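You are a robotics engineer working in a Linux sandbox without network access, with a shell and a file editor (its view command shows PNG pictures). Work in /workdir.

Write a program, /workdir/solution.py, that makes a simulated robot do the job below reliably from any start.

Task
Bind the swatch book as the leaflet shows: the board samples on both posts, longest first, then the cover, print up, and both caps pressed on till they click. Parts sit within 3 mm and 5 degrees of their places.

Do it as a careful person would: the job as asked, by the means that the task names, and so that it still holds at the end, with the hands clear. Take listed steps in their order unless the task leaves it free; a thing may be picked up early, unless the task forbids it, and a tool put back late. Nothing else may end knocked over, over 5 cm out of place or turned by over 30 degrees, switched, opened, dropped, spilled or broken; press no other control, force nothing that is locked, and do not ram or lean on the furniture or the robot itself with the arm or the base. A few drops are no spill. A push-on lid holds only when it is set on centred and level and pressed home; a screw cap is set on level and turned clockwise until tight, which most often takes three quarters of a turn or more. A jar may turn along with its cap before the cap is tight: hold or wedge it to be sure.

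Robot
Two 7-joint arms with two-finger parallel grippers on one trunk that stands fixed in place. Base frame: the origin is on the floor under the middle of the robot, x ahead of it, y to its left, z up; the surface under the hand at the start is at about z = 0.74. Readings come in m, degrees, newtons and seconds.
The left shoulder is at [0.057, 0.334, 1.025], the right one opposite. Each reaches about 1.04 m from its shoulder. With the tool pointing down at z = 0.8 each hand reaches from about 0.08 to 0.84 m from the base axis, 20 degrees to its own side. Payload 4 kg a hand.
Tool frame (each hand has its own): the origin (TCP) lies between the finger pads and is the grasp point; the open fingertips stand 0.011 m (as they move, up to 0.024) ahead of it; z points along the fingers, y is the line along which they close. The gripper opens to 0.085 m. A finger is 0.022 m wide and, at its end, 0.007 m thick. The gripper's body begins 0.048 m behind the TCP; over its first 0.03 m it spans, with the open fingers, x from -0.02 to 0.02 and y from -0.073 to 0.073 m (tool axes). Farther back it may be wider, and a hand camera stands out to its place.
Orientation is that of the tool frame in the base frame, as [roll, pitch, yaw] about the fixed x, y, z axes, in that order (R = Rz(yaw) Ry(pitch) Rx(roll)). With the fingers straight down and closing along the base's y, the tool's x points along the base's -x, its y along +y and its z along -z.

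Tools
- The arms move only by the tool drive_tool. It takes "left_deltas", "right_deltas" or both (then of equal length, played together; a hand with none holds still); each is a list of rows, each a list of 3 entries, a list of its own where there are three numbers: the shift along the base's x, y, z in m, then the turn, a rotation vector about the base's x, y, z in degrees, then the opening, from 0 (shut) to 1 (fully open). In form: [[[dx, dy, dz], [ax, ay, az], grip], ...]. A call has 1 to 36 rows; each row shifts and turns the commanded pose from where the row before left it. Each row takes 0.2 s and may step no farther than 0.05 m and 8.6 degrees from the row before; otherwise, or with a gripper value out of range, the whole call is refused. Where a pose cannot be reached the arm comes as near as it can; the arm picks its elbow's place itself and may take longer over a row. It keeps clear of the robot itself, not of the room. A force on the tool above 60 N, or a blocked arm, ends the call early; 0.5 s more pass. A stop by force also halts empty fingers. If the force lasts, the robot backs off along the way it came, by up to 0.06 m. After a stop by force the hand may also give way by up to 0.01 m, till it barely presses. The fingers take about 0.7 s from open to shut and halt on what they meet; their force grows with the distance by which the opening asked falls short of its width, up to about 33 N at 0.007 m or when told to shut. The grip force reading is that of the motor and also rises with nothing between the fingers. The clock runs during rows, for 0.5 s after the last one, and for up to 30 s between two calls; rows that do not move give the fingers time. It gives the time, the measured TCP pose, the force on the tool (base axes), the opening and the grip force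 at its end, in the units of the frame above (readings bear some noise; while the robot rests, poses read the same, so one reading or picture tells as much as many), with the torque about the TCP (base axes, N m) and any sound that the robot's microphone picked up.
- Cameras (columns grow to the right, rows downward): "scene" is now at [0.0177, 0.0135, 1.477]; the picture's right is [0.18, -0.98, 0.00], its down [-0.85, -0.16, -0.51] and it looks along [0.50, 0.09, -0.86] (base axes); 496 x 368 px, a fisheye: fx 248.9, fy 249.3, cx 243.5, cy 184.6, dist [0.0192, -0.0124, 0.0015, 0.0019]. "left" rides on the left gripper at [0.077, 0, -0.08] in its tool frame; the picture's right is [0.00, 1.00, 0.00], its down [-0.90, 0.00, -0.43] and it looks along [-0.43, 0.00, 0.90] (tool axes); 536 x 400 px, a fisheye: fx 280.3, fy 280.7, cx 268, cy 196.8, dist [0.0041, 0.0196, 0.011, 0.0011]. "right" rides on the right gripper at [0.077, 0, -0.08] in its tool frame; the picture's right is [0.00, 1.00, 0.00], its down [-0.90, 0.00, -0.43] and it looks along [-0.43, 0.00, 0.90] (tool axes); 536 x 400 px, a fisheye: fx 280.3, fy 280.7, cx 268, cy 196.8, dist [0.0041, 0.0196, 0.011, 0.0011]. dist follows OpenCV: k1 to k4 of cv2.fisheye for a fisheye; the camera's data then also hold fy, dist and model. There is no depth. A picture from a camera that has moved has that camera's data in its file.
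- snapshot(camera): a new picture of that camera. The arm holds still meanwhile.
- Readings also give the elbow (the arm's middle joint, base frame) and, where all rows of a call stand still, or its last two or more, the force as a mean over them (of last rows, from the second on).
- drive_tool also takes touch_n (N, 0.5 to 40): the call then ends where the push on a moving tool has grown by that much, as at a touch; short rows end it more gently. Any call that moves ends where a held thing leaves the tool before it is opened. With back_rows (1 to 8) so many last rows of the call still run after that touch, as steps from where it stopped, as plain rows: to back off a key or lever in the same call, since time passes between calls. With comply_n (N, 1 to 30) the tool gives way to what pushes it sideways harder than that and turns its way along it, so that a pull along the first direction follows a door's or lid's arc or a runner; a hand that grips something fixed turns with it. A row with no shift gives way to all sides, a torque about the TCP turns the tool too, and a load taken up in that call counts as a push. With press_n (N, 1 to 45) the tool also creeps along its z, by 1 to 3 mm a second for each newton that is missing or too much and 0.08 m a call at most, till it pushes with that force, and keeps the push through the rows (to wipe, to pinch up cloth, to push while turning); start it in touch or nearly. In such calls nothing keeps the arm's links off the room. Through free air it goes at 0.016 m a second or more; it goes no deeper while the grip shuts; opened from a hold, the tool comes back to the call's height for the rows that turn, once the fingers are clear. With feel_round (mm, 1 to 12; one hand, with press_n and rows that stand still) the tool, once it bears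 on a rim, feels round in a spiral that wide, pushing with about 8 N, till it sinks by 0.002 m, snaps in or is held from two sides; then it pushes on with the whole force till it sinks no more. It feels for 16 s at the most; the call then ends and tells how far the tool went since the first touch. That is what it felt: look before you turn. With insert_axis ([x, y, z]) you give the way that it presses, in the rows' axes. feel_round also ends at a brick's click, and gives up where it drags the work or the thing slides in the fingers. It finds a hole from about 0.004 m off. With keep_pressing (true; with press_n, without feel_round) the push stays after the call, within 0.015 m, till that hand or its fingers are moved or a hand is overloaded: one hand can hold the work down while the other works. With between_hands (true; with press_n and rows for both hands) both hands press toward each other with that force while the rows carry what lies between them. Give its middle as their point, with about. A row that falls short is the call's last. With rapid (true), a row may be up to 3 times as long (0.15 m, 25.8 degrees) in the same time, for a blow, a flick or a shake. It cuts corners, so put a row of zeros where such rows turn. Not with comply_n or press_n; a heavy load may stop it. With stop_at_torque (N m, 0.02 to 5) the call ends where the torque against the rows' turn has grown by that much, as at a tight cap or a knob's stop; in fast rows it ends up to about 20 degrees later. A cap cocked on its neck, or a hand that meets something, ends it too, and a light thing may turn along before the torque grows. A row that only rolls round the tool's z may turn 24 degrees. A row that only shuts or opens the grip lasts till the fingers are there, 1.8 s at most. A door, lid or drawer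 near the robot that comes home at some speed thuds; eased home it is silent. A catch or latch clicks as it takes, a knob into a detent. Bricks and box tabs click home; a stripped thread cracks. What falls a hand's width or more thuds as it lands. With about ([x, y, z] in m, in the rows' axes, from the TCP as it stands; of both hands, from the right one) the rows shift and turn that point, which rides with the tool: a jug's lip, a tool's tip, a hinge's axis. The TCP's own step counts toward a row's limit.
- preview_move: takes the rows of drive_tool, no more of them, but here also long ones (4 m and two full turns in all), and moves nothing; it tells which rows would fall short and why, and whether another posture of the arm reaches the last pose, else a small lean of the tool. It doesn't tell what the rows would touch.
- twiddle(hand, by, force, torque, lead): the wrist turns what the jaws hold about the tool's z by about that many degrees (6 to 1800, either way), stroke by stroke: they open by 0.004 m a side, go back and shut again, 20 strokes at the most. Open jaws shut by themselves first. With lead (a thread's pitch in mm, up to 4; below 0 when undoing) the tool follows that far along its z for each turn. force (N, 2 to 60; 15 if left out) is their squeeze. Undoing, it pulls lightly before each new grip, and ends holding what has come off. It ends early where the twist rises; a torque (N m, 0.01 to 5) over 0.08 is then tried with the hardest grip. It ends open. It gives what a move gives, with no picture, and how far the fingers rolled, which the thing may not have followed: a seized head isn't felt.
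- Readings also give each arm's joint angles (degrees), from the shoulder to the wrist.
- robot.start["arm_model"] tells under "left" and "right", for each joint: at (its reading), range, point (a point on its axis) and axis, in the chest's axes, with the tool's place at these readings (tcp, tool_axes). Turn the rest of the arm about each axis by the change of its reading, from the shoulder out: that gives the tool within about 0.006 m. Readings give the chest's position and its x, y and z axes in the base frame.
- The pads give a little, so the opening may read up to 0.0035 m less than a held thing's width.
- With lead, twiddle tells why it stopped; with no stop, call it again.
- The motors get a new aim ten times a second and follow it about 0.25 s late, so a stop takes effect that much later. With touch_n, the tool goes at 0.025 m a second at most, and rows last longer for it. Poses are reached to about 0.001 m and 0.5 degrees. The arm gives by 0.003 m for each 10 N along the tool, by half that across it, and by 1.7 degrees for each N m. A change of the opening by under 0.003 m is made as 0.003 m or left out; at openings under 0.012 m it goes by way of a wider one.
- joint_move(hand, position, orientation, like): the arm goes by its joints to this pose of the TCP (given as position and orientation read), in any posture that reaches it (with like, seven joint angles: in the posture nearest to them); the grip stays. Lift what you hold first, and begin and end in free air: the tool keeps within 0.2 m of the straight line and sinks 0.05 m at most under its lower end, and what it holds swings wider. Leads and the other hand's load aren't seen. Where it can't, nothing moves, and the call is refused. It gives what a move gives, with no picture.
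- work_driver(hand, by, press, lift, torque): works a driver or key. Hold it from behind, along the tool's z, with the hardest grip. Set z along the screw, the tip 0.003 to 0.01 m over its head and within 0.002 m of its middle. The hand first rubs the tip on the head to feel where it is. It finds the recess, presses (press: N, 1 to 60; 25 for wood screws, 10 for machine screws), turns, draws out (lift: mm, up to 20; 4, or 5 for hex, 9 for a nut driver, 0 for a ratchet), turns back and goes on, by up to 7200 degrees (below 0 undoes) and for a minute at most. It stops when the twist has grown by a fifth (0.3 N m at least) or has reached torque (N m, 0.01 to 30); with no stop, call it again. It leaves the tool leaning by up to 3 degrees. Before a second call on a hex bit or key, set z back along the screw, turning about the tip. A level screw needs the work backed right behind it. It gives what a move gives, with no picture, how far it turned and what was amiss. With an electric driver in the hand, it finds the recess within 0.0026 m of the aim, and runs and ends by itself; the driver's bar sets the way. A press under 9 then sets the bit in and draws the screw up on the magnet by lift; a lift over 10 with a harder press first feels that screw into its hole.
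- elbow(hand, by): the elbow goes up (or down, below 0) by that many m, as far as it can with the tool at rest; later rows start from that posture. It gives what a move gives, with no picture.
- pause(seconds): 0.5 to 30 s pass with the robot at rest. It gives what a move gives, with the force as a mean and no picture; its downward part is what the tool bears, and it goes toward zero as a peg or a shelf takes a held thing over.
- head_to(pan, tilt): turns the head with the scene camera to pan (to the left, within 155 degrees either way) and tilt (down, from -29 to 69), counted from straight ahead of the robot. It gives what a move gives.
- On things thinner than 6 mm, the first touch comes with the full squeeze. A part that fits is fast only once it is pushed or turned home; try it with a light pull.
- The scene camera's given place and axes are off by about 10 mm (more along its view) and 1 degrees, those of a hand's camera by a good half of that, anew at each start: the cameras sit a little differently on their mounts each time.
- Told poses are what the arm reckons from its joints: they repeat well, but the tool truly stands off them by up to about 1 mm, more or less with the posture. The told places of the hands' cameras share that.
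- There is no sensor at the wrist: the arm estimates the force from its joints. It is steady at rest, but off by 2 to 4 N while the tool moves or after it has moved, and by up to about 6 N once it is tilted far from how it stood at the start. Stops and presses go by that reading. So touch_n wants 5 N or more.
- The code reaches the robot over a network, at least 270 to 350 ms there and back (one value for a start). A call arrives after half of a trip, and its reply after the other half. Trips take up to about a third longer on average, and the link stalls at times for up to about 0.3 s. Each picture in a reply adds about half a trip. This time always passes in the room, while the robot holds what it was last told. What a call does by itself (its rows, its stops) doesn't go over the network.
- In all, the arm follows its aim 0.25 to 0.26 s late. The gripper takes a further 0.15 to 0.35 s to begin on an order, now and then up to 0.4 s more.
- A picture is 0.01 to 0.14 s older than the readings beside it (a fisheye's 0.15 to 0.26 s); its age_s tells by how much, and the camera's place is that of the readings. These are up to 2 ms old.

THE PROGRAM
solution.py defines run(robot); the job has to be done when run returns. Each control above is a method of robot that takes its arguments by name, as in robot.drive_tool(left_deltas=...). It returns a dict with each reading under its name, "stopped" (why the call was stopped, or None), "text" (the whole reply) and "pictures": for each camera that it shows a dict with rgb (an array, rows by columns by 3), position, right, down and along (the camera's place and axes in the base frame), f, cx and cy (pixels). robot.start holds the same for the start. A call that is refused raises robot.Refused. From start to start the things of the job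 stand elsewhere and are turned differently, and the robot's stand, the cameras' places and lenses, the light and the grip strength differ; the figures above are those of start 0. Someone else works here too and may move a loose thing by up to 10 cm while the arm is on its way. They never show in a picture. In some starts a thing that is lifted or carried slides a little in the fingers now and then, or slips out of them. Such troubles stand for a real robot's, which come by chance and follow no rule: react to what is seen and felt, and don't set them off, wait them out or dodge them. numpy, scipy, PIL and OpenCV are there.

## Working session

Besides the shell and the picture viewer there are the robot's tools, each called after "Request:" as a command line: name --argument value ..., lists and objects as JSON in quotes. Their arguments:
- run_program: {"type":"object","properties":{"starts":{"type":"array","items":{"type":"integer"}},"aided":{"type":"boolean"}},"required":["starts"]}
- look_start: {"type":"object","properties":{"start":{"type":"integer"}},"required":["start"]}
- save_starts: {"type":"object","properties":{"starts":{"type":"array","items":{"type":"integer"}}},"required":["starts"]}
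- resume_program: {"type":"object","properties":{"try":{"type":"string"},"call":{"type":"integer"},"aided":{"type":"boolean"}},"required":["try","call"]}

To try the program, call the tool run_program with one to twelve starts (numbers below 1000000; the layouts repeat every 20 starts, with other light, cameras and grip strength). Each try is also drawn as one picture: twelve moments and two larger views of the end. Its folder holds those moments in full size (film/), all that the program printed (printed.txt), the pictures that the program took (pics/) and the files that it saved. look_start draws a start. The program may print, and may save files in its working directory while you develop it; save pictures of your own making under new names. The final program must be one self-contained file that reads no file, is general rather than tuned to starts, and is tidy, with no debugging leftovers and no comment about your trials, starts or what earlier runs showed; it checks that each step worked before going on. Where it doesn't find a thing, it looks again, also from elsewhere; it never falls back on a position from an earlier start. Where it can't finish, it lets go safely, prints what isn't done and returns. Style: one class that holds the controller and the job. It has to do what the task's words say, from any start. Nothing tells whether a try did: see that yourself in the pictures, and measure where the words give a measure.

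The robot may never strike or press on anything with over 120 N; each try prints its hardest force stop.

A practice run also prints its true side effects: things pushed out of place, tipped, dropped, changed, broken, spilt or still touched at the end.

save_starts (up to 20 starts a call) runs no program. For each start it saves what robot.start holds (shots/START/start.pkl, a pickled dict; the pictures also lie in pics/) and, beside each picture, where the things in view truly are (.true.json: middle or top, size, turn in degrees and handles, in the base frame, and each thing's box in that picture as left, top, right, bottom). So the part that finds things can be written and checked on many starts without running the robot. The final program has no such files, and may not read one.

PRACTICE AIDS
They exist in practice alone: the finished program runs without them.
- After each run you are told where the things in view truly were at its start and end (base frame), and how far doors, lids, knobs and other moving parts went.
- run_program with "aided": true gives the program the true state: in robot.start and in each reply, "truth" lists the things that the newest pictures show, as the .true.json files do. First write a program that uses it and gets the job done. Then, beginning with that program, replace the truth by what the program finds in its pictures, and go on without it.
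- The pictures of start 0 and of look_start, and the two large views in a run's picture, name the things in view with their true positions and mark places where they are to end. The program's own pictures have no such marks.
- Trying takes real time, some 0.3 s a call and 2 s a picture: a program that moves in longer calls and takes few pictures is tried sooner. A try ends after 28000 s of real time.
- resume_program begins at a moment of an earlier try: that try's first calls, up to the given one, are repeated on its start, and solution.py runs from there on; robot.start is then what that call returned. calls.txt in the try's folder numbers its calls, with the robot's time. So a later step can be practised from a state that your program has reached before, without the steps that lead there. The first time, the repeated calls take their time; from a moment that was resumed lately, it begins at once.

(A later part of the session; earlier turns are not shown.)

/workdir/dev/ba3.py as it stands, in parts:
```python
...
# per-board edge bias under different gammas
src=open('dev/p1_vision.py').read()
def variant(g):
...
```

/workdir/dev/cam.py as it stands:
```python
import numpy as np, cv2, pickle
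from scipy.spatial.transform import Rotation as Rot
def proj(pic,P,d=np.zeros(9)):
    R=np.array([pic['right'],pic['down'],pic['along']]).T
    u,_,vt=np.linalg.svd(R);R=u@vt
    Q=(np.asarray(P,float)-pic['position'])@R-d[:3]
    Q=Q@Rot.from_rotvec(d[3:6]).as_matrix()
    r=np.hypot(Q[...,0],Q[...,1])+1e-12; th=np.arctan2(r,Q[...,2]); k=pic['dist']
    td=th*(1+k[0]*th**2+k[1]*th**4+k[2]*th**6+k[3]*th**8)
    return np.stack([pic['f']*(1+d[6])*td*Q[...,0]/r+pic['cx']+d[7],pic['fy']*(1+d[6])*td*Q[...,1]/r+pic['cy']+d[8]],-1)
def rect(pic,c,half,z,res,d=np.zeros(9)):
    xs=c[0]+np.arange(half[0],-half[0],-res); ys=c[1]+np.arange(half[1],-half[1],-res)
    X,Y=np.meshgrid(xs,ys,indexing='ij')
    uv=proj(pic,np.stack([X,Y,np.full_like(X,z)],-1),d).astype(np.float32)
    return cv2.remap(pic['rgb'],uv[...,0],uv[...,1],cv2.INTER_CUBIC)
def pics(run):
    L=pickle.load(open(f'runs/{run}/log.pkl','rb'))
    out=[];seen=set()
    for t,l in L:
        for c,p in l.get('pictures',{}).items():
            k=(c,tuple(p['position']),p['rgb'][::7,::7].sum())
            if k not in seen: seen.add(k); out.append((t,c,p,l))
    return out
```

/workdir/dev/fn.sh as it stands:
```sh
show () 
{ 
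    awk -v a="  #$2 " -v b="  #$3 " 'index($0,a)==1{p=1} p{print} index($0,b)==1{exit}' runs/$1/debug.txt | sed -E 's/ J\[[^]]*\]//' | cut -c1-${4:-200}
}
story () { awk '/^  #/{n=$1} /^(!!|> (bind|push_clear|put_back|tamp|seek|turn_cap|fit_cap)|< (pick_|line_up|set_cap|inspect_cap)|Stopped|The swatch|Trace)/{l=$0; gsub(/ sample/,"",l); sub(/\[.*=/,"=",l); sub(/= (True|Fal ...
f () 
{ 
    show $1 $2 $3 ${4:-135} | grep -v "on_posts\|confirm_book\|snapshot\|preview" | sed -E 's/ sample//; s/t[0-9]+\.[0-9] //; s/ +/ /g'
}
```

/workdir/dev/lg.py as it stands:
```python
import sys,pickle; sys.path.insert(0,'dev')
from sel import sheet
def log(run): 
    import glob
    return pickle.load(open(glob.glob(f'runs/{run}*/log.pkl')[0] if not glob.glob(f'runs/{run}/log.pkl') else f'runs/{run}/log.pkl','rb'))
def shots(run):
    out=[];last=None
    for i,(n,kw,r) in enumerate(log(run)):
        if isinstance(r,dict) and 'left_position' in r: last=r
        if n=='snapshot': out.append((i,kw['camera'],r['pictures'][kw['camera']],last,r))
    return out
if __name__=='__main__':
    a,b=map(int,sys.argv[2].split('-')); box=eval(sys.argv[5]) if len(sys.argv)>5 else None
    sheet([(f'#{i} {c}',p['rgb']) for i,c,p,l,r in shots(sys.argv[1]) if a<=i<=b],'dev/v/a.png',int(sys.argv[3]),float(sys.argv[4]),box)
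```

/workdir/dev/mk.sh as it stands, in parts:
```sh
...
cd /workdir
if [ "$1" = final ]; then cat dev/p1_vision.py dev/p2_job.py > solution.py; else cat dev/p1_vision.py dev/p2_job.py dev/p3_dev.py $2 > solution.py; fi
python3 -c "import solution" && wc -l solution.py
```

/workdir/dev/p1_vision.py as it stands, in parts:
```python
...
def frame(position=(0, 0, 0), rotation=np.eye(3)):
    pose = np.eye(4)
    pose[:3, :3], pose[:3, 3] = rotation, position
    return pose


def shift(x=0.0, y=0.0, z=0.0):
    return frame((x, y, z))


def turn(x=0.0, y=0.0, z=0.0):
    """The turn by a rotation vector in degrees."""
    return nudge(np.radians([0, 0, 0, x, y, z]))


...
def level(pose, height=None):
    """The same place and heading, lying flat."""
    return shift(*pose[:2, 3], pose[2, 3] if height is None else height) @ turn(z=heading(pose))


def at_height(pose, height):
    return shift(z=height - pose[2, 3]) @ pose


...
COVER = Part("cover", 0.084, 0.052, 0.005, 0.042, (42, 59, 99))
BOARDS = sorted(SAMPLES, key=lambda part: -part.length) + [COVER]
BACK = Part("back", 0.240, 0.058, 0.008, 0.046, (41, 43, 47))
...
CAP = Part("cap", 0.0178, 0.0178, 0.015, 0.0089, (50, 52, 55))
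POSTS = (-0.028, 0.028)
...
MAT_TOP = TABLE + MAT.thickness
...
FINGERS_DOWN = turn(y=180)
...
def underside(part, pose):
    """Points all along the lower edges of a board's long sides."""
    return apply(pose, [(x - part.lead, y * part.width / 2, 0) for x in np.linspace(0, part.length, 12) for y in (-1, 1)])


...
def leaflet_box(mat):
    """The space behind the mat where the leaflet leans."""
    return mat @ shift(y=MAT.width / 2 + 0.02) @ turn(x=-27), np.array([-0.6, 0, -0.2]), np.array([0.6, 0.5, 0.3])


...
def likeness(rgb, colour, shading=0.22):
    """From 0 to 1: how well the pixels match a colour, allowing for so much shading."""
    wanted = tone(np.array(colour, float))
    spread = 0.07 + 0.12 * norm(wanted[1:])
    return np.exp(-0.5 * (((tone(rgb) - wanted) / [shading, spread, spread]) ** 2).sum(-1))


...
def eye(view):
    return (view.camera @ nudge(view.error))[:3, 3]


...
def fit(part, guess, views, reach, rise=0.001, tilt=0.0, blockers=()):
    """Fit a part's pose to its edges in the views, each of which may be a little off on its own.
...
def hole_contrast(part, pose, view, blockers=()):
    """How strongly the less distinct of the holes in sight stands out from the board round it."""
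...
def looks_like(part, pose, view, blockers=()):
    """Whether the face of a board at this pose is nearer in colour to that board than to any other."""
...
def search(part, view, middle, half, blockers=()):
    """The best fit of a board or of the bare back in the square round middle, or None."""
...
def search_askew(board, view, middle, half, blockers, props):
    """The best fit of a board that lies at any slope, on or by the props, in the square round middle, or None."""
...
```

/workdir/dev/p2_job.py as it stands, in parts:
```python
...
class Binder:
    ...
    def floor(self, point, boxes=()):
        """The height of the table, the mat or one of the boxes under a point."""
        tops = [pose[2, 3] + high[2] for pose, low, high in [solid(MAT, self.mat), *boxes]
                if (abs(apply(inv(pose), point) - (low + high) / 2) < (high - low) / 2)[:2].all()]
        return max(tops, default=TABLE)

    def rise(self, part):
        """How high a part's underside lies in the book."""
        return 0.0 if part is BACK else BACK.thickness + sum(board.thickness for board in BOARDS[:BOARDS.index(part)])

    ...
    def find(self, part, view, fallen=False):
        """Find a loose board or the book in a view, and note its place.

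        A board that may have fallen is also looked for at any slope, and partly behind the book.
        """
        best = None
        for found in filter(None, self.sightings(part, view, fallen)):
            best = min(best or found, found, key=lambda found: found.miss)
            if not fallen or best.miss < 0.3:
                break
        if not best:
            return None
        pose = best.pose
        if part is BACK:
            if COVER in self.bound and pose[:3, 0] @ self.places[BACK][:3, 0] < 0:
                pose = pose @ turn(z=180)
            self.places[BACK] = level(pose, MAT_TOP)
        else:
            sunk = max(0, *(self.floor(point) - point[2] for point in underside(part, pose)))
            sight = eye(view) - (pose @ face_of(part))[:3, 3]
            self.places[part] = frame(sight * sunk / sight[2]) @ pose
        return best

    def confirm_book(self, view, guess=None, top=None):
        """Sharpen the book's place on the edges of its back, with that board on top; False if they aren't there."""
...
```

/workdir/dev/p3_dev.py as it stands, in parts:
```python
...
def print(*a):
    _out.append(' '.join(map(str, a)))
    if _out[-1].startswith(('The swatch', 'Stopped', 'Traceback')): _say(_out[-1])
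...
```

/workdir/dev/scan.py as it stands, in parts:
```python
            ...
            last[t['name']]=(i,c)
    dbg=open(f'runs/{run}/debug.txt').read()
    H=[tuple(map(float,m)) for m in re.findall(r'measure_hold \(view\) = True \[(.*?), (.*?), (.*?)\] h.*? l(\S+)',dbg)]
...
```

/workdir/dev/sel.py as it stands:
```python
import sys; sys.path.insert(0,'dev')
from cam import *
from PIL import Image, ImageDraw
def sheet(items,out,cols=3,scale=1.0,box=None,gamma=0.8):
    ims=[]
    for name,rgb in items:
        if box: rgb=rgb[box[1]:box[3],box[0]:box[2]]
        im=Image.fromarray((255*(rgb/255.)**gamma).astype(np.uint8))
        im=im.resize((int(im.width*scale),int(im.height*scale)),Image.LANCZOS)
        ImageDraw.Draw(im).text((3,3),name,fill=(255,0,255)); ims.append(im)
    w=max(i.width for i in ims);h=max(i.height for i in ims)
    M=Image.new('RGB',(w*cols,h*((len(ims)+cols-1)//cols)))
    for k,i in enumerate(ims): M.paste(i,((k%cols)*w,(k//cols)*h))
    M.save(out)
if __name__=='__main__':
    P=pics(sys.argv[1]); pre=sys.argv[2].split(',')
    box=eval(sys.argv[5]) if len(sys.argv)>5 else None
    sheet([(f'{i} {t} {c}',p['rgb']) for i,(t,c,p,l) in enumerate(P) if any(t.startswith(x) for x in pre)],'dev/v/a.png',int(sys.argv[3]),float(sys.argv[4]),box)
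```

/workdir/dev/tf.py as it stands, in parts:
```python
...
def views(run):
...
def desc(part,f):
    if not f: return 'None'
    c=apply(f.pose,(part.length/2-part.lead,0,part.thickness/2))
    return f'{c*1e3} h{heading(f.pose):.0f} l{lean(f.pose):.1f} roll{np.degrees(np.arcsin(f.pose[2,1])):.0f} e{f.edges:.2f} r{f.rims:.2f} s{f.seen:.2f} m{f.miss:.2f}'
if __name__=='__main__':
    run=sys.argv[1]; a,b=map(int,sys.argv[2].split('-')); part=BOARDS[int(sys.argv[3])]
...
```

Request:
run_program --starts '[41,42,43,44]' --aided true

```text
start 41: the program ran to its end; ended at 485 s after 260 calls; force stops 0; side effects: none; picture: runs/016_start41/film.png
truly, at the start (base frame, m): honeycomb board sample middle [0.297, 0.25, 0.761], turned -88.0 degrees; double wall board sample middle [0.497, 0.25, 0.759], turned -92.0 degrees; foam board sample middle [0.297, -0.25, 0.758], turned -89.0 degrees; red flute board sample middle [0.497, -0.25, 0.758], turned -91.0 degrees; grey chip board sample middle [0.397, 0.25, 0.758], turned -87.0 degrees; gold foil board sample middle [0.397, -0.25, 0.758], turned -93.0 degrees; swatch book cover middle [0.287, 0.03, 0.758], turned -90.0 degrees; post cap middle [0.346, 0.064, 0.755], turned -128.0 degrees; post cap middle [0.554, -0.151, 0.755], turned 152.0 degrees; swatch book back middle [0.447, 0.0, 0.777], turned -90.0 degrees; swatch work board middle [0.397, 0.0, 0.748], turned -90.0 degrees; swatch book leaflet middle [0.687, 0.057, 0.873], turned -88.0 degrees
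truly, at the end (base frame, m): honeycomb board sample middle [0.451, -0.002, 0.761], turned -89.0 degrees; double wall board sample middle [0.451, 0.011, 0.769], turned -89.0 degrees; foam board sample middle [0.449, 0.023, 0.775], turned -89.0 degrees; red flute board sample middle [0.482, 0.024, 0.771], turned -89.0 degrees; grey chip board sample middle [0.397, 0.25, 0.758], turned -87.0 degrees; gold foil board sample middle [0.397, -0.25, 0.758], turned -93.0 degrees; swatch book cover middle [0.287, 0.03, 0.758], turned -90.0 degrees; post cap middle [0.346, 0.064, 0.755], turned -128.0 degrees; post cap middle [0.554, -0.151, 0.755], turned 152.0 degrees; yellow t-shirt middle [0.452, 0.709, 0.77], its own corners (two of the hem, then the upper outer ends) [[0.421, 0.696, 0.751], [0.446, 0.692, 0.741], [0.511, 0.624, 0.741], [0.428, 0.809, 0.742]], the middle of its top edge [0.497, 0.726, 0.742], 22% lying open
Stopped: the red flute sample is nowhere to be seen. Not done: the red flute sample on the posts, the grey chip sample on the posts, the gold foil sample on the posts, the cover on the posts, the first cap pressed home, the second cap pressed home.

start 42: the program ran to its end; ended at 862 s after 518 calls; force stops 0; side effects: none; picture: runs/016_start42/film.png
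truly, at the start (base frame, m): honeycomb board sample middle [0.397, 0.25, 0.761], turned -88.0 degrees; double wall board sample middle [0.597, 0.25, 0.759], turned -92.0 degrees; foam board sample middle [0.397, -0.25, 0.758], turned -89.0 degrees; red flute board sample middle [0.597, -0.25, 0.758], turned -91.0 degrees; grey chip board sample middle [0.497, 0.25, 0.758], turned -87.0 degrees; gold foil board sample middle [0.497, -0.25, 0.758], turned -93.0 degrees; swatch book cover middle [0.387, 0.03, 0.758], turned -90.0 degrees; post cap middle [0.451, 0.098, 0.755], turned -57.0 degrees; post cap middle [0.323, 0.104, 0.747], turned -109.0 degrees; swatch book back middle [0.547, 0.0, 0.777], turned -90.0 degrees; swatch work board middle [0.497, 0.0, 0.748], turned -90.0 degrees; swatch book leaflet middle [0.812, 0.107, 0.873], turned -89.0 degrees
truly, at the end (base frame, m): honeycomb board sample middle [0.549, -0.001, 0.761], turned -91.0 degrees; double wall board sample middle [0.549, 0.011, 0.769], turned -91.0 degrees; foam board sample middle [0.55, 0.023, 0.775], turned -90.0 degrees; red flute board sample middle [0.55, 0.036, 0.78], turned -90.0 degrees; grey chip board sample middle [0.55, 0.047, 0.783], turned -90.0 degrees; gold foil board sample middle [0.549, 0.059, 0.787], turned -90.0 degrees; swatch book cover middle [0.549, 0.073, 0.792], turned -90.0 degrees; post cap middle [0.549, 0.045, 0.804], turned -58.0 degrees; post cap middle [0.55, 0.101, 0.804], turned 69.0 degrees; yellow t-shirt middle [0.551, 0.709, 0.77], its own corners (two of the hem, then the upper outer ends) [[0.521, 0.697, 0.751], [0.546, 0.692, 0.741], [0.611, 0.624, 0.741], [0.527, 0.81, 0.742]], the middle of its top edge [0.597, 0.727, 0.742], 22% lying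 open
The swatch book is bound.

start 43: the program ran to its end; ended at 1076 s after 622 calls; force stops 0; side effects: none; picture: runs/016_start43/film.png
truly, at the start (base frame, m): honeycomb board sample middle [0.397, 0.25, 0.761], turned -88.0 degrees; double wall board sample middle [0.597, 0.25, 0.759], turned -92.0 degrees; foam board sample middle [0.397, -0.25, 0.758], turned -89.0 degrees; red flute board sample middle [0.597, -0.25, 0.758], turned -91.0 degrees; grey chip board sample middle [0.497, 0.25, 0.758], turned -87.0 degrees; gold foil board sample middle [0.497, -0.25, 0.758], turned -93.0 degrees; swatch book cover middle [0.387, 0.03, 0.758], turned -90.0 degrees; post cap middle [0.481, -0.046, 0.755], turned 36.0 degrees; post cap middle [0.65, 0.001, 0.755], turned 21.0 degrees; swatch book back middle [0.547, 0.0, 0.777], turned -90.0 degrees; swatch work board middle [0.497, 0.0, 0.748], turned -90.0 degrees; swatch book leaflet middle [0.815, 0.015, 0.873], turned -93.0 degrees
truly, at the end (base frame, m): honeycomb board sample middle [0.547, -0.002, 0.761], turned -89.0 degrees; double wall board sample middle [0.547, 0.01, 0.769], turned -89.0 degrees; foam board sample middle [0.546, 0.023, 0.775], turned -88.0 degrees; red flute board sample middle [0.546, 0.034, 0.78], turned -89.0 degrees; grey chip board sample middle [0.546, 0.046, 0.783], turned -89.0 degrees; gold foil board sample middle [0.545, 0.059, 0.787], turned -89.0 degrees; swatch book cover middle [0.544, 0.072, 0.792], turned -89.0 degrees; post cap middle [0.545, 0.044, 0.804], turned 84.0 degrees; post cap middle [0.544, 0.1, 0.804], turned 79.0 degrees; yellow t-shirt middle [0.552, 0.709, 0.77], its own corners (two of the hem, then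 the upper outer ends) [[0.521, 0.696, 0.751], [0.546, 0.692, 0.741], [0.611, 0.624, 0.741], [0.528, 0.809, 0.742]], the middle of its top edge [0.597, 0.726, 0.742], 22% lying open
The swatch book is bound.

start 44: the program ran to its end; ended at 1191 s after 683 calls; force stops 0; side effects: none; picture: runs/016_start44/film.png
truly, at the start (base frame, m): honeycomb board sample middle [0.397, 0.25, 0.761], turned -88.0 degrees; double wall board sample middle [0.597, 0.25, 0.759], turned -92.0 degrees; foam board sample middle [0.397, -0.25, 0.758], turned -89.0 degrees; red flute board sample middle [0.597, -0.25, 0.758], turned -91.0 degrees; grey chip board sample middle [0.497, 0.25, 0.758], turned -87.0 degrees; gold foil board sample middle [0.497, -0.25, 0.758], turned -93.0 degrees; swatch book cover middle [0.387, 0.03, 0.758], turned -90.0 degrees; post cap middle [0.442, 0.009, 0.755], turned 44.0 degrees; post cap middle [0.34, 0.212, 0.755], turned -140.0 degrees; swatch book back middle [0.547, 0.0, 0.777], turned -90.0 degrees; swatch work board middle [0.497, 0.0, 0.748], turned -90.0 degrees; swatch book leaflet middle [0.818, 0.118, 0.873], turned -92.0 degrees
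truly, at the end (base frame, m): honeycomb board sample middle [0.55, -0.001, 0.761], turned -90.0 degrees; double wall board sample middle [0.55, 0.011, 0.769], turned -90.0 degrees; foam board sample middle [0.549, 0.023, 0.775], turned -90.0 degrees; red flute board sample middle [0.55, 0.036, 0.78], turned -90.0 degrees; grey chip board sample middle [0.55, 0.048, 0.783], turned -90.0 degrees; gold foil board sample middle [0.549, 0.059, 0.787], turned -90.0 degrees; swatch book cover middle [0.55, 0.073, 0.792], turned -90.0 degrees; post cap middle [0.55, 0.045, 0.804], turned 104.0 degrees; post cap middle [0.55, 0.101, 0.804], turned -41.0 degrees; yellow t-shirt middle [0.551, 0.709, 0.77], its own corners (two of the hem, then the upper outer ends) [[0.521, 0.697, 0.751], [0.546, 0.692, 0.741], [0.611, 0.624, 0.741], [0.527, 0.81, 0.742]], the middle of its top edge [0.597, 0.727, 0.742], 22% lying open
The swatch book is bound.
```

```bash
cd /workdir; . dev/fn.sh; for s in 41 42 43 44; do story 016_start$s; done; f 016_start41 225 260 | grep -v "^ #" | head -30; python3 dev/lg.py 016_start41 228-250 3 1
```

```text
#38 bind ;#48 pick  True;#50 !! DROP honeycomb at 38;#54 line_up False;#58 push_clear;#65 pick  False;#75 put_back ;#79 pick  False;#90 pick  True;#97 line_up True;#103 bind ;#113 pick Tru;#115 !! DROP double wall at 41;#119 line_up False;#123 push_clear;#130 pick Fal;#142 put_back ;#146 pick Fal;#156 pick Tru;#162 line_up True;#168 bind ;#181 pick  True;#183 !! DROP foam at 62;#187 line_up False;#191 push_clear;#198 pick  False;#209 pick  True;#214 line_up True;#220 bind ;#233 pick  True;#235 !! DROP red flute at 35;#239 line_up False;#241 seek ;#259 Stopped: the red flute is nowhere to be ;
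#38 bind ;#48 pick  True;#48 !! DROP honeycomb at 145;#52 line_up False;#65 pick  True;#70 line_up True;#76 bind ;#86 pick Tru;#86 !! DROP double wall at 106;#90 line_up False;#103 pick Tru;#108 line_up True;#114 bind ;#125 pick  True;#127 !! DROP foam at 43;#131 line_up False;#135 push_clear;#142 pick  False;#155 put_back ;#159 pick  False;#170 pick  True;#177 line_up True;#183 bind ;#193 pick  True;#193 !! DROP red flute at 198;#197 line_up False;#210 pick  True;#215 line_up True;#225 bind ;#238 pick  True;#240 !! DROP grey chip at 34;#244 line_up False;#248 push_clear;#256 pick  False;#268 put_back ;#272 pick  False;#283 pick  True;#288 line_up True;#294 bind ;#305 pick  True;#307 !! DROP gold foil at 42;#311 line_up False;#315 push_clear;#322 pick  False;#336 put_back ;#340 pick  False;#350 pick  True;#355 line_up True;#361 bind ;#371 pick  True;#371 !! DROP cover at 87;#375 line_up False;#388 pick  True;#393 line_up True;#399 fit_cap_on 0.028);#406 inspect_cap = ([450.6, 98.0, 755.6] h;#412 !! DROP cap at 195;#416 pick_cap False;#420 inspect_cap = ([450.0, 98.0, 755.6] h;#428 pick_cap True;#434 line_up True;#438 set_cap 0.028) True;#449 fit_cap_on -0.028);#455 inspect_cap = ([322.3, 103.8, 747.6] ;#462 pick_cap True;#464 !! DROP cap at 48;#468 line_up False;#468 set_cap -0.028) False;#474 inspect_cap = ([509.8, 71.4, 755.6] h;#481 pick_cap True;#481 turn_cap ;#491 inspect_cap = ([434.5, 60.8, 755.6] h;#498 pick_cap True;#503 line_up True;#506 set_cap -0.028) True;#517 The swatch book is bound.;
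#38 bind ;#49 pick  True;#51 !! DROP honeycomb at 19;#55 line_up False;#59 push_clear;#66 pick  False;#75 pick  False;#85 pick  False;#95 put_back ;#99 pick  False;#110 pick  True;#116 line_up True;#122 bind ;#133 pick Tru;#133 !! DROP double wall at 133;#137 line_up False;#151 pick Tru;#156 line_up True;#162 bind ;#173 pick  True;#175 !! DROP foam at 63;#179 line_up False;#183 push_clear;#190 pick  False;#202 put_back ;#206 pick  False;#217 pick  True;#224 line_up True;#230 bind ;#240 pick  True;#242 !! DROP red flute at 53;#246 line_up False;#248 seek ;#252 push_clear;#260 pick  False;#273 put_back ;#277 pick  False;#287 pick  True;#292 line_up True;#298 bind ;#309 pick  True;#309 !! DROP grey chip at 85;#313 line_up False;#325 pick  True;#330 line_up True;#336 bind ;#347 pick  True;#349 !! DROP gold foil at 43;#353 line_up False;#357 push_clear;#364 pick  False;#377 put_back ;#381 pick  False;#391 pick  True;#398 line_up True;#406 line_up True;#416 line_up True;#424 line_up True;#432 line_up True;#442 line_up True;#448 bind ;#458 pick  True;#460 !! DROP cover at 51;#464 line_up False;#468 push_clear;#475 pick  False;#486 pick  True;#493 line_up True;#499 fit_cap_on 0.028);#505 inspect_cap = ([463.0, -26.0, 755.6] ;#512 pick_cap True;#514 !! DROP cap at 64;#518 line_up False;#518 set_cap 0.028) False;#524 inspect_cap = ([481.0, 45.8, 755.7] h;#531 pick_cap True;#538 line_up True;#542 set_cap 0.028) True;#553 fit_cap_on -0.028);#559 inspect_cap = ([649.3, 2.7, 755.6] h0;#566 pick_cap True;#566 !! DROP cap at 144;#570 line_up False;#570 set_cap -0.028) False;#576 inspect_cap = ([648.0, 6.2, 755.6] h0;#584 pick_cap False;#592 inspect_cap = ([618.2, 66.0, 755.6] h;#599 pick_cap True;#604 line_up True;#608 set_cap -0.028) True;#621 The swatch book is bound.;
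#38 bind ;#48 pick  True;#48 !! DROP honeycomb at 186;#52 line_up False;#64 put_back ;#68 pick  False;#80 pick  True;#86 line_up True;#92 bind ;#102 pick Tru;#104 !! DROP double wall at 49;#108 line_up False;#115 push_clear;#123 pick Fal;#135 put_back ;#139 pick Fal;#149 pick Tru;#154 line_up True;#160 bind ;#171 pick  True;#173 !! DROP foam at 51;#177 line_up False;#181 push_clear;#191 pick  False;#195 push_clear;#202 pick  False;#212 put_back ;#215 pick  False;#229 put_back ;#233 pick  False;#243 pick  True;#250 line_up True;#256 bind ;#266 pick  True;#268 !! DROP red flute at 14;#272 line_up False;#276 push_clear;#284 pick  False;#297 put_back ;#301 pick  False;#311 pick  True;#318 line_up True;#324 bind ;#335 pick  True;#337 !! DROP grey chip at 40;#341 line_up False;#345 push_clear;#352 pick  False;#354 seek ;#369 put_back ;#373 pick  False;#385 pick  True;#392 line_up True;#398 bind ;#410 pick  True;#412 !! DROP gold foil at 19;#416 line_up False;#420 push_clear;#427 pick  False;#438 put_back ;#442 pick  False;#455 put_back ;#459 pick  False;#469 pick  True;#474 line_up True;#483 line_up True;#491 line_up True;#501 line_up True;#509 line_up True;#517 line_up True;#523 bind ;#533 pick  True;#535 !! DROP cover at 32;#539 line_up False;#543 push_clear;#550 pick  False;#561 pick  True;#568 line_up True;#574 fit_cap_on 0.028);#580 inspect_cap = ([443.3, 9.7, 755.6] h-;#587 pick_cap True;#589 !! DROP cap at 25;#593 line_up False;#593 set_cap 0.028) False;#599 inspect_cap = ([526.2, 45.5, 802.6] h;#606 pick_cap True;#613 line_up True;#616 set_cap 0.028) True;#627 fit_cap_on -0.028);#635 inspect_cap = ([341.2, 212.9, 755.6] ;#642 pick_cap True;#644 !! DROP cap at 64;#648 line_up False;#648 set_cap -0.028) False;#654 inspect_cap = ([500.7, 62.9, 755.6] h;#661 pick_cap True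;#668 line_up True;#671 set_cap -0.028) True;#682 The swatch book is bound.;
< find (red flute, view) = [497.3, -212.8, 755.9] h-91.1 l0.9 e1.00 r0.90 s1.00 m0.17 
< pick_board (red flute, view) = True 
< measure_hold (view) = True [-0.0, 0.3, -18.3] h-0.1 l1.6
< find (back, view) = [448.1, 72.4, 772.4] h-89.4 l0.4 e1.00 r0.90 s0.66 m0.13 
!! DROP red flute at 35
< line_up ([0.0, 0.0, 59.0] h0.0 l0.0) = False [448.1, 72.4, 748.0] h-89.4 l0.0
< find (red flute, view) = None 
> seek (red flute)
< find (red flute, view, True) = None 
< find (red flute, view, True) = None 
< find (red flute, view, True) = None 
< find (red flute, view, True) = None 
< find (red flute, view, True) = None 
< find (red flute, view, True) = None 
< find (red flute, view, True) = None 
Stopped: the red flute is nowhere to be seen. Not done: the red flute sample on the posts, the grey chip sample on the posts, th
```

View /workdir/dev/v/a.png

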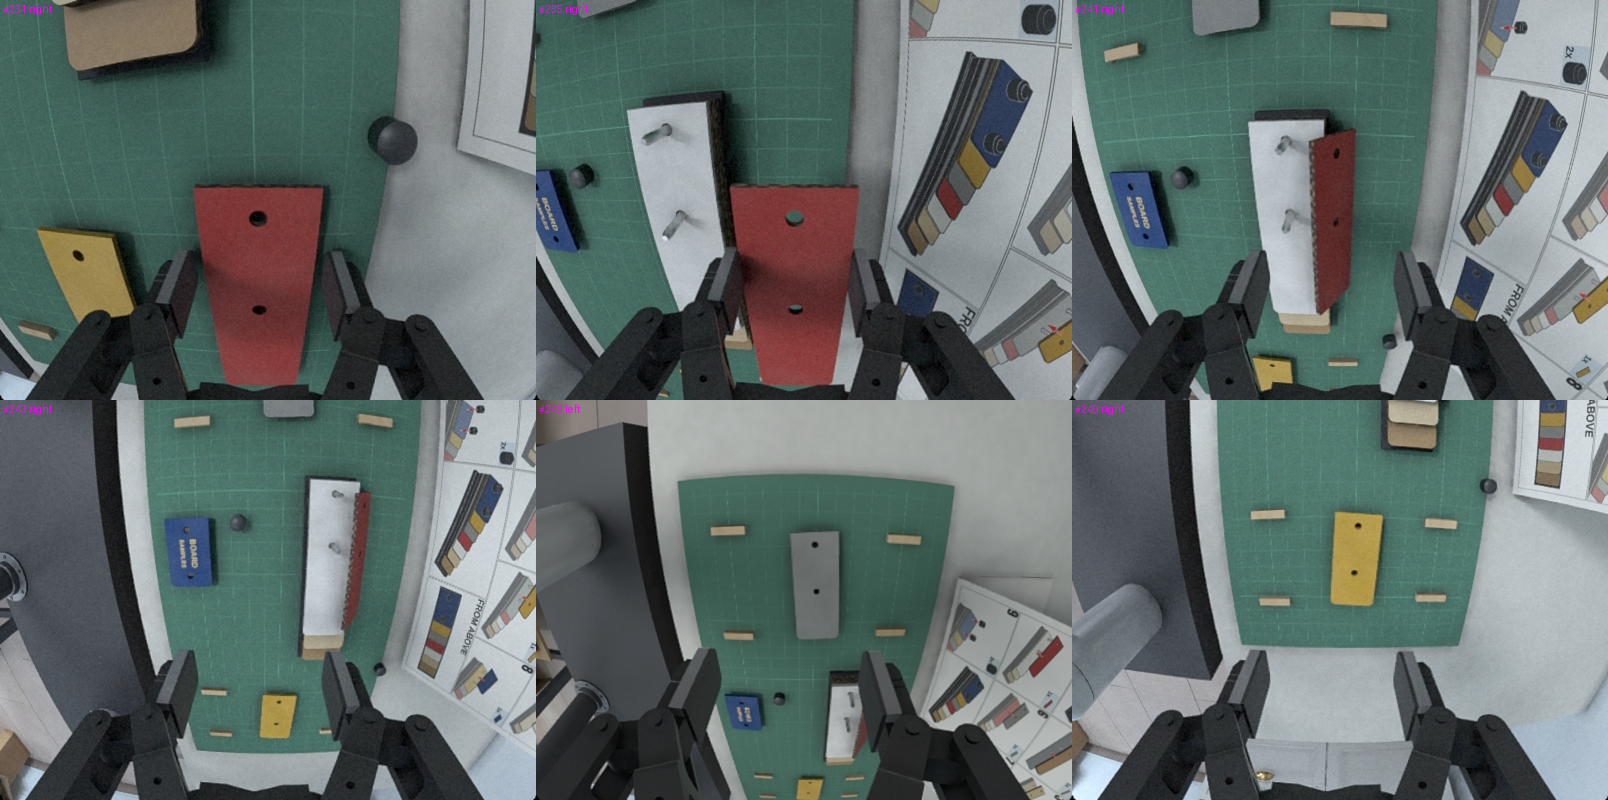

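```bash
cd /workdir; . dev/fn.sh; f 016_start43 391 446 | cut -c1-150; cat > dev/t.py <<'E'
import sys; sys.path.insert(0,'dev')
from tf import *
import p1_vision as P
run=sys.argv[1]; n=int(sys.argv[2]); part=BOARDS[int(sys.argv[3])]
for i,cam,v,T,mat in views(run):
    if i!=n: continue
    print(T.get(part))
    def rf(part,guess,view,blockers=(),askew=False):
        f=fit(part,guess,[view],0.008,0.015,12,blockers)
        print(desc(part,f), looks_like(part,f.pose,view,blockers), round(hole_contrast(part,f.pose,view,blockers),2))
    P.refit=rf
    search_askew(part,v,at_height(mat,0.76)[:3,3],0.48,[leaflet_box(mat@shift(y=0.02))],[])
    print(v.rgb[200,262], likeness(v.rgb[200,262],part.colour,0.35), likeness(v.rgb[200,262],part.colour,0.4))
E
python3 dev/t.py 016_start41 241 3
```

```text
 #391 r [ 503.6 -230.9 840.4] [-179.6 -0.1 85.8] F[ 0. -0.7 -0.2] gap 51.9 
< pick_board (gold foil, view) = True 
 #392 r [470.1 42.4 839.8] [-180. 0. 90.5] F[-0.5 -0.4 1.6] gap 51.9 
< measure_hold (view) = True [-0.1, 0.8, -18.9] h-0.1 l0.0
< find (back, view) = [543.3, 74.9, 788.3] h-89.3 l4.4 e0.98 r0.57 s0.74 m0.25 
 #394 r [542.8 74.4 834.8] [180. 0. 91.] F[0.2 1.5 1.4] gap 51.9 
< measure_hold (view) = True [0.0, 0.8, -18.9] h-0.1 l0.1
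 #396 r [542.1 73.3 826.2] [180. 0.1 90. ] F[-0.6 2.2 1.9] gap 51.9 
 #397 r [542.1 73.5 826.5] [180. 0. 90.] F[-0.6 2.2 2.2] gap 51.9 
 #398 r [543. 73.9 825.3] [-179.8 -0.4 90. ] F[-1.6 1.2 1.8] gap 51.9 
< line_up ([0.0, 0.0, 59.0] h0.0 l0.0) = True [543.3, 73.8, 748.0] h-90.1 l0.0
 #399 r [543.4 74.1 824.4] [-179.9 -0.3 89.9] F[-1.4 1.4 0.9] gap 51.9 {'touch_n': 6} ["stopped in row 3 (right hand): t
< measure_hold (view) = True [-0.1, 0.8, -18.9] h-0.1 l0.2
 #401 r [542.3 74.2 839.9] [-179.9 -0.3 89.9] F[1.2 4. 0.5] gap 51.9 
 #402 r [468.4 43.7 840.5] [-179.8 -0.2 90.3] F[0.2 1.7 1.1] gap 51.9 
< measure_hold (view) = True [-0.2, 0.8, -18.8] h-0.1 l0.2
< find (back, view) = [542.8, 75.1, 789.7] h-89.3 l3.6 e0.99 r0.68 s0.74 m0.22 
 #404 r [542.8 75. 835. ] [180. 0.3 90.8] F[-0.2 2.1 1.3] gap 51.9 
< measure_hold (view) = True [-0.1, 0.8, -18.9] h-0.1 l0.1
 #406 r [541.8 73.7 826.2] [-179.8 -0.1 89.8] F[-0.7 2.8 1.3] gap 51.9 
< line_up ([0.0, 0.0, 59.0] h0.0 l0.0) = True [542.8, 73.7, 748.0] h-90.0 l0.0
 #407 r [542.2 74.3 824.4] [-179.8 -0.2 89.8] F[-0.4 2.5 1.7] gap 51.9 {'touch_n': 6} ["stopped in row 3 (right hand): t
< measure_hold (view) = True [-0.2, 0.8, -18.8] h-0.1 l0.1
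 #409 r [541.2 73.9 840.1] [-179.8 -0.1 89.8] F[-0.4 1.2 1.7] gap 51.9 
 #410 r [468.3 43.4 839.8] [180. -0.3 90.2] F[0. 1.9 2.1] gap 51.9 
< measure_hold (view) = True [-0.1, 0.8, -18.8] h-0.1 l0.2
< find (back, view) = [541.6, 75.0, 790.9] h-89.9 l2.5 e0.91 r0.65 s0.73 m0.33 
 #412 r [541.1 74.2 835.2] [-179.6 -0.1 90.3] F[ 1.1 0.2 -0.5] gap 51.9 
< measure_hold (view) = True [-0.2, 0.8, -18.8] h-0.1 l0.2
 #414 r [541. 71.4 826.6] [179.9 0.1 90.2] F[1.9 1.7 1.9] gap 51.9 
 #415 r [540.2 72.5 825.1] [180. 0.1 90.2] F[-1.3 2. 0.5] gap 51.9 
 #416 r [540.9 71.6 826.4] [-179.7 -0.4 90.2] F[-0.2 2. 2.1] gap 51.9 
< line_up ([1.5, 0.0, 59.0] h0.0 l0.0) = True [541.6, 73.8, 748.0] h-89.9 l0.0
 #417 r [541.1 71.8 824.2] [-179.7 -0.4 90.2] F[1.4 1. 1.4] gap 51.9 {'touch_n': 6} ["stopped in row 3 (right hand): the 
< measure_hold (view) = True [-0.1, 0.8, -18.8] h-0.1 l0.5
 #419 r [540.9 71.9 840.1] [-179.6 -0.2 90.2] F[ 0.1 -0.8 0.5] gap 51.9 
 #420 r [466.4 43. 840.3] [180. 0.1 90.2] F[-0.6 3.5 1.2] gap 51.9 
< measure_hold (view) = True [-0.0, 0.8, -18.8] h-0.1 l0.6
< find (back, view) = [541.5, 75.3, 790.7] h-89.2 l3.0 e0.99 r0.62 s0.74 m0.24 
 #422 r [541.7 76.9 835. ] [-179.5 -0.4 90.7] F[1. 1.2 1.4] gap 51.9 
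< measure_hold (view) = True [0.0, 0.8, -18.9] h-0.1 l0.5
 #424 r [540.9 75.4 825.9] [-179.5 -0.4 90.2] F[-0.4 1.1 0.7] gap 51.9 
< line_up ([-1.5, 0.0, 59.0] h0.0 l0.0) = True [541.5, 73.8, 748.0] h-89.9 l0.0
 #425 r [540.6 75.5 824.4] [-179.5 -0.4 90.2] F[1.4 3.5 2.3] gap 51.9 {'touch_n': 6} ["stopped in row 3 (right hand): the 
< measure_hold (view) = True [-0.0, 0.8, -18.8] h-0.1 l0.4
 #427 r [540.4 75.7 840. ] [-179.5 -0.4 90.2] F[0.9 1.9 0.6] gap 51.9 
 #428 r [466.2 42.7 839.8] [180. -0.2 90.2] F[-0.8 2.8 1.3] gap 51.9 
< measure_hold (view) = True [-0.1, 0.8, -18.8] h-0.1 l0.4
< find (back, view) = [542.6, 75.3, 789.3] h-89.4 l3.8 e0.99 r0.57 s0.75 m0.24 
 #430 r [543.9 75.6 835.2] [-180. -0.1 90.7] F[0.2 0.5 1.1] gap 51.9 
< measure_hold (view) = True [-0.1, 0.8, -18.8] h-0.1 l0.4
 #432 r [543. 74.1 825.9] [-179.8 -0.6 89.7] F[-1.7 1.5 0.2] gap 51.9 
< line_up ([0.0, 1.5, 59.0] h0.0 l0.0) = True [542.6, 73.9, 748.0] h-90.1 l0.0
 #433 r [543.4 74.1 824.5] [-179.8 -0.6 89.7] F[-0.2 2. 1.4] gap 51.9 {'touch_n': 6} ["stopped in row 3 (right hand): t
< measure_hold (view) = True [-0.0, 0.8, -18.8] h-0.1 l0.6
 #435 r [542.7 73.8 839.7] [-179.7 -0.6 89.7] F[-1.1 -0.2 1.1] gap 51.9 
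 #436 r [617.8 44.1 839.8] [179.9 -0.1 89.8] F[0.8 2. 0.9] gap 51.9 
< measure_hold (view) = True [-0.1, 0.8, -18.7] h-0.1 l0.6
< find (back, view) = [549.6, 74.0, 782.0] h-90.6 l0.4 e0.92 r0.95 s0.74 m0.22 
 #438 r [547.5 74.4 834.7] [-179.9 -0.6 89.8] F[1.7 1.6 1.1] gap 51.9 
< measure_hold (view) = True [-0.1, 0.8, -18.7] h-0.1 l0.6
 #440 r [547.9 72.6 826.3] [-179.5 -0.4 89.8] F[-0.5 1.2 1.7] gap 51.9 
 #441 r [546.9 73.5 825.6] [-179.9 -0.6 89.8] F[1.5 1.5 0.4] gap 51.9 
 #442 r [547.9 74.2 826. ] [-179.5 -0.4 89.8] F[0.7 2.7 2.5] gap 51.9 
< line_up ([0.0, -1.5, 59.0] h0.0 l0.0) = True [549.7, 73.9, 748.0] h-90.2 l0.0
 #443 r [547.7 74. 808.2] [-179.5 -0.4 89.8] F[-2. 2.9 1. ] gap 51.9 {'touch_n': 6} 
< measure_hold (view) = True [-0.1, 0.8, -18.8] h-0.1 l0.8
 #445 r [547.8 74.2 808.9] [-179.5 -0.4 89.8] F[-2. 2.8 0.8] gap 62.0 
 #446 r [547.5 74.4 840.2] [-179.5 -0.4 89.8] F[1.6 0.7 1.2] gap 62.0 
{'name': 'red flute board sample', 'centre': [0.482, 0.024, 0.771], 'size': [0.16, 0.052, 0.004], 'yaw': -89.0, 'tilt': 56, 'foot_top_z': [0.748, 0.793]}
[82.1 31.7 29.2] 0.43582879935203594 0.5018619662565907
```

```bash
cd /workdir; cat dev/draw.py; for r in 010_* 016_*; do :; done; grep -h "< find (back" runs/010_*/debug.txt runs/016_*/debug.txt | grep -v None | sed -E 's/.*, ([0-9.]+)\] h[-0-9.]+ l([0-9.]+) .*/\1 \2/' | awk '$1>752{printf "%s/%s ", $1, $2}' | tr ' ' '\n' | sort | awk -F/ '$2>1.5' | tr '\n' ' '; python3 dev/lg.py 016_start43 393-395 2 1.6
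```

```text
import sys; sys.path.insert(0,'dev')
from p1_vision import *
from cam import pics
from sel import sheet
def canvas(view,k=3,gain=1.6):
    return cv2.resize(np.clip(view.rgb*gain,0,255).astype(np.uint8),None,fx=k,fy=k,interpolation=cv2.INTER_CUBIC)
def dots(im,uv,col,k=3,r=1):
    for u in np.atleast_2d(uv):
        if np.all(abs(u)<3000): cv2.circle(im,tuple(int(x) for x in np.round(((u+0.5)*k-0.5)*4)),r*4,col,-1,cv2.LINE_AA,2)
def drawpart(im,view,part,pose,col=(255,0,255),k=3):
    p,t,w,h=outline(part,pose,view); dots(im,project(view,apply(pose,p)),col,k)
def drawbox(im,view,b,col=(0,255,255),k=3):
    pose,lo,hi=b
    C=np.array([[ (lo,hi)[i][0],(lo,hi)[j][1],(lo,hi)[l][2]] for i in(0,1) for j in(0,1) for l in(0,1)])
    for a in range(8):
        for bit in(1,2,4):
            if not a&bit:
                P=np.linspace(C[a],C[a|bit],10); uv=(project(view,apply(pose,P))+.5)*k-.5
                cv2.polylines(im,[uv.astype(np.int32)],False,col,1,cv2.LINE_AA)
def drawfit(im,f,view,k=3):
    for e in f.traces:
        if e.view is view:
            dots(im,e.spots[e.found],(0,255,0),k); dots(im,e.spots[~e.found],(255,0,0),k)
def save(im,name='dev/v/a.png'): cv2.imwrite(name,im[...,::-1])
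764.0/1.8 785.5/4.9 786.6/3.1 787.0/4.8 788.3/4.4 789.3/3.8 789.5/1.7 789.7/3.6 790.2/1.8 790.3/1.6 790.3/1.6 790.3/1.7 790.4/3.6 790.5/3.5 790.7/3.0 790.7/3.2 790.9/2.5 790.9/3.1 791.1/3.0 
```

View /workdir/dev/v/a.png

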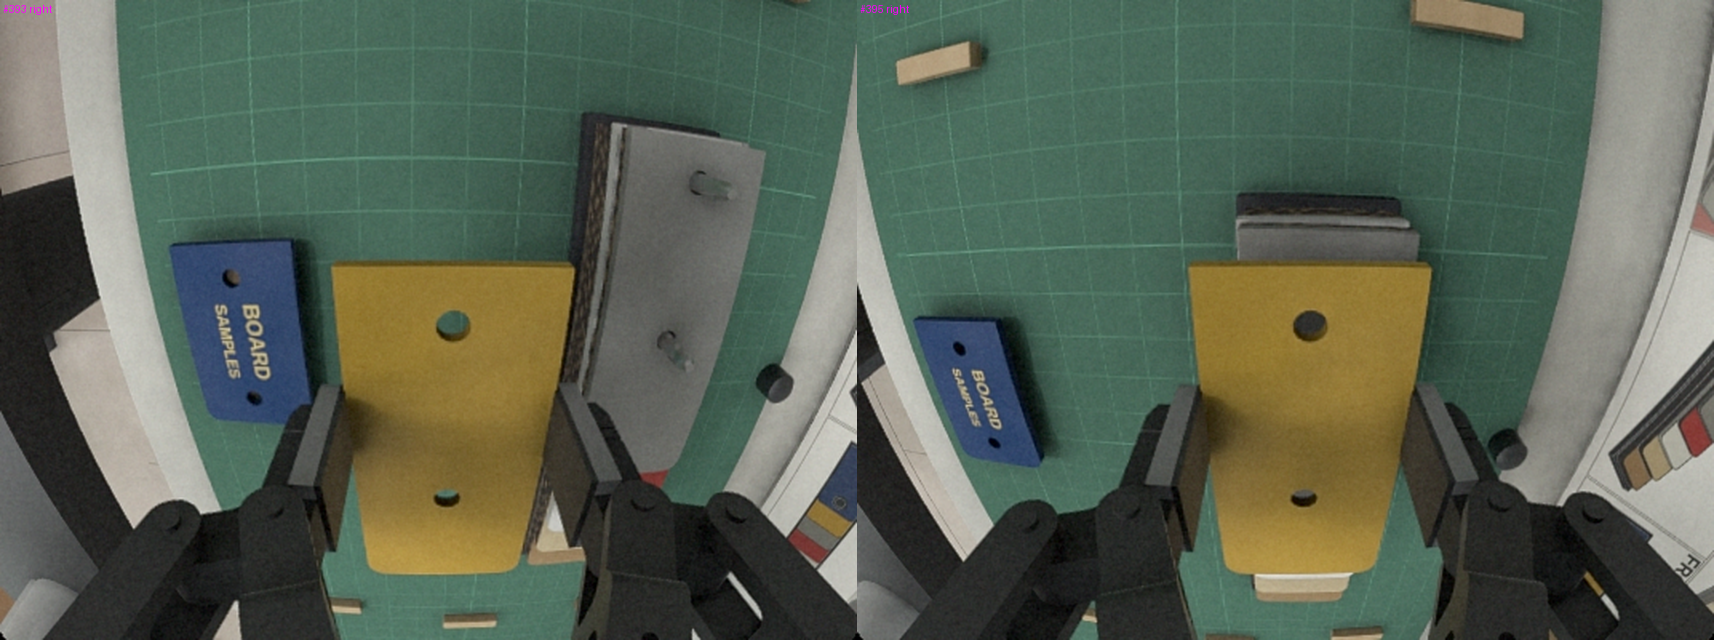

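```bash
cd /workdir; cat > dev/tb.py <<'E'
import sys,re,glob,os; sys.path.insert(0,'dev'); sys.path.insert(0,'.')
import numpy as np, lg, tf
from multiprocessing import Pool
import importlib.util
src=open('dev/p1_vision.py').read()+open('dev/p2_job.py').read()
import types; S=types.ModuleType('S'); exec(src,S.__dict__)
globals().update({k:v for k,v in S.__dict__.items() if not k.startswith('__')})
np.set_printoptions(precision=1,suppress=True,linewidth=200)
def cases(run):
    L=open(f'runs/{run}/debug.txt').read().split('\n'); n=0; nb=-1; caps=0; out={}
    for k,l in enumerate(L):
        if l.startswith('  #'): n=int(l.split()[0][1:])
        if l.startswith('> bind'): nb+=1
        if l.startswith('> fit_cap_on'): nb=7; caps+=1
        if l.startswith('< find (back') and L[k-1].startswith('< measure_hold (view) = True'):
            m=re.search(r'\[(.*)\] h(\S+) l',L[k-1]); out[n]=(nb,max(caps-1,0),np.array(eval(m[1]))/1e3,float(m[2]))
    return out
def one(run):
    C=cases(run); res=[]; rng=np.random.default_rng(0)
    for i,cam,v,T,mat in tf.views(run):
        if i not in C: continue
        nb,caps,h,hh=C[i]
        t=[t for p,t in T.items() if p.name=='back']
        if not t: continue
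        true=shift(*t[0]['centre'][:2],MAT_TOP)@turn(z=t[0]['yaw'])@shift(-(BACK.length/2-BACK.lead))
        b=Binder(SimpleNamespace(start=None)); b.mat=mat; b.bound=BOARDS[:nb]; b.capped=list(POSTS[::-1][:caps])
        b.held=SimpleNamespace(part=BOARDS[nb] if nb<7 else CAP,pose=inv(FINGERS_DOWN)@frame(h)@turn(z=hh))
        b.places[BACK]=true@shift(*rng.normal(0,0.001,2))
        res.append((run,i,nb,cam,true,*EVAL(b,v)))
    return res
def EVAL(b,v):
    f=b.find(BACK,v); a=b.places[BACK].copy(); ok=b.confirm_book(v); return bool(f),a,ok,b.places[BACK]
if __name__=='__main__':
    runs=[os.path.basename(d) for a in sys.argv[1:] for d in sorted(glob.glob(f'runs/{a}*'))]
    R=sum(Pool(4).map(one,runs),[])
    for nb in range(8):
        r=[x for x in R if x[2]==nb]
        bias={}
        for x in R: bias.setdefault((x[0],x[3]),[]).append((x[8]-x[4])[:2,3])
        e1=np.array([norm((x[6]-x[4])[:2,3]-np.median(bias[x[0],x[3]],0)) for x in r])*1e3; e2=np.array([norm((x[8]-x[4])[:2,3]-np.median(bias[x[0],x[3]],0)) for x in r])*1e3
        print(nb,len(r),'found',sum(x[5] for x in r),np.percentile(e1,[50,90,100]),'confirmed',sum(x[7] for x in r),np.percentile(e2,[50,90,100]),[(x[0],x[1]) for x,e in zip(r,e2) if e>2.6 or not x[5]][:3])
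E
nproc; time python3 dev/tb.py 010 016
```

```text
2
0 19 found 19 [0.4 0.6 0.9] confirmed 19 [0.2 0.7 0.8] []
1 18 found 18 [0.8 1.5 1.9] confirmed 1 [0.8 1.5 1.9] []
2 22 found 22 [0.9 3.5 3.7] confirmed 22 [0.3 3.1 3.7] [('016_start43', 175), ('016_start43', 219), ('016_start44', 173)]
3 20 found 20 [1.2 2.2 2.4] confirmed 3 [1.2 2.2 2.4] []
4 17 found 17 [1.  1.8 1.8] confirmed 17 [0.4 0.8 1.1] []
5 30 found 30 [1.7 3.9 5.1] confirmed 15 [1.4 3.9 5.1] [('010_start40', 141), ('016_start43', 349), ('016_start43', 393)]
6 19 found 19 [0.8 1.5 2.5] confirmed 19 [0.2 1.  3. ] [('016_start44', 535)]
7 32 found 32 [0.8 1.4 3.1] confirmed 29 [0.5 1.  1.2] []
real	0m7.482s
user	0m13.353s
sys	0m0.897s
```

```bash
cd /workdir; python3 - <<'E'
s=open('dev/p2_job.py').read()
i=s.index("        pose = best.pose\n        if part is BACK:"); j=s.index("        return best\n")
s=s[:i]+'''        pose, sight = best.pose, eye(view) - best.pose[:3, 3]
        if part is BACK:
            if COVER in self.bound and pose[:3, 0] @ self.places[BACK][:3, 0] < 0:
                pose = pose @ turn(z=180)
            sunk = MAT_TOP + self.rise([BACK, *self.bound][-1]) - pose[2, 3]
            self.places[BACK] = level(frame(sight * sunk / sight[2]) @ pose, MAT_TOP)
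        else:
            sunk = max(0, *(self.floor(point) - point[2] for point in underside(part, pose)))
            self.places[part] = frame(sight * sunk / sight[2]) @ pose
'''+s[j:]
open('dev/p2_job.py','w').write(s)
E
python3 dev/tb.py 010 016
```

```text
0 19 found 19 [0.7 1.  1.1] confirmed 19 [0.4 0.7 0.8] []
1 18 found 18 [0.7 1.4 1.7] confirmed 1 [0.7 1.4 1.7] []
2 22 found 22 [0.7 1.1 1.2] confirmed 22 [0.3 0.5 0.8] []
3 20 found 20 [1.  1.8 2.1] confirmed 3 [1.  1.8 2.1] []
4 17 found 17 [0.9 1.5 2. ] confirmed 17 [0.4 0.8 1.1] []
5 30 found 30 [1.1 2.6 3.4] confirmed 21 [0.3 2.6 3.4] [('016_start43', 349), ('016_start43', 411), ('016_start44', 479)]
6 19 found 19 [1.  1.4 1.4] confirmed 19 [0.2 0.5 0.6] []
7 32 found 32 [0.7 1.5 2.1] confirmed 29 [0.6 0.9 1.1] []
```

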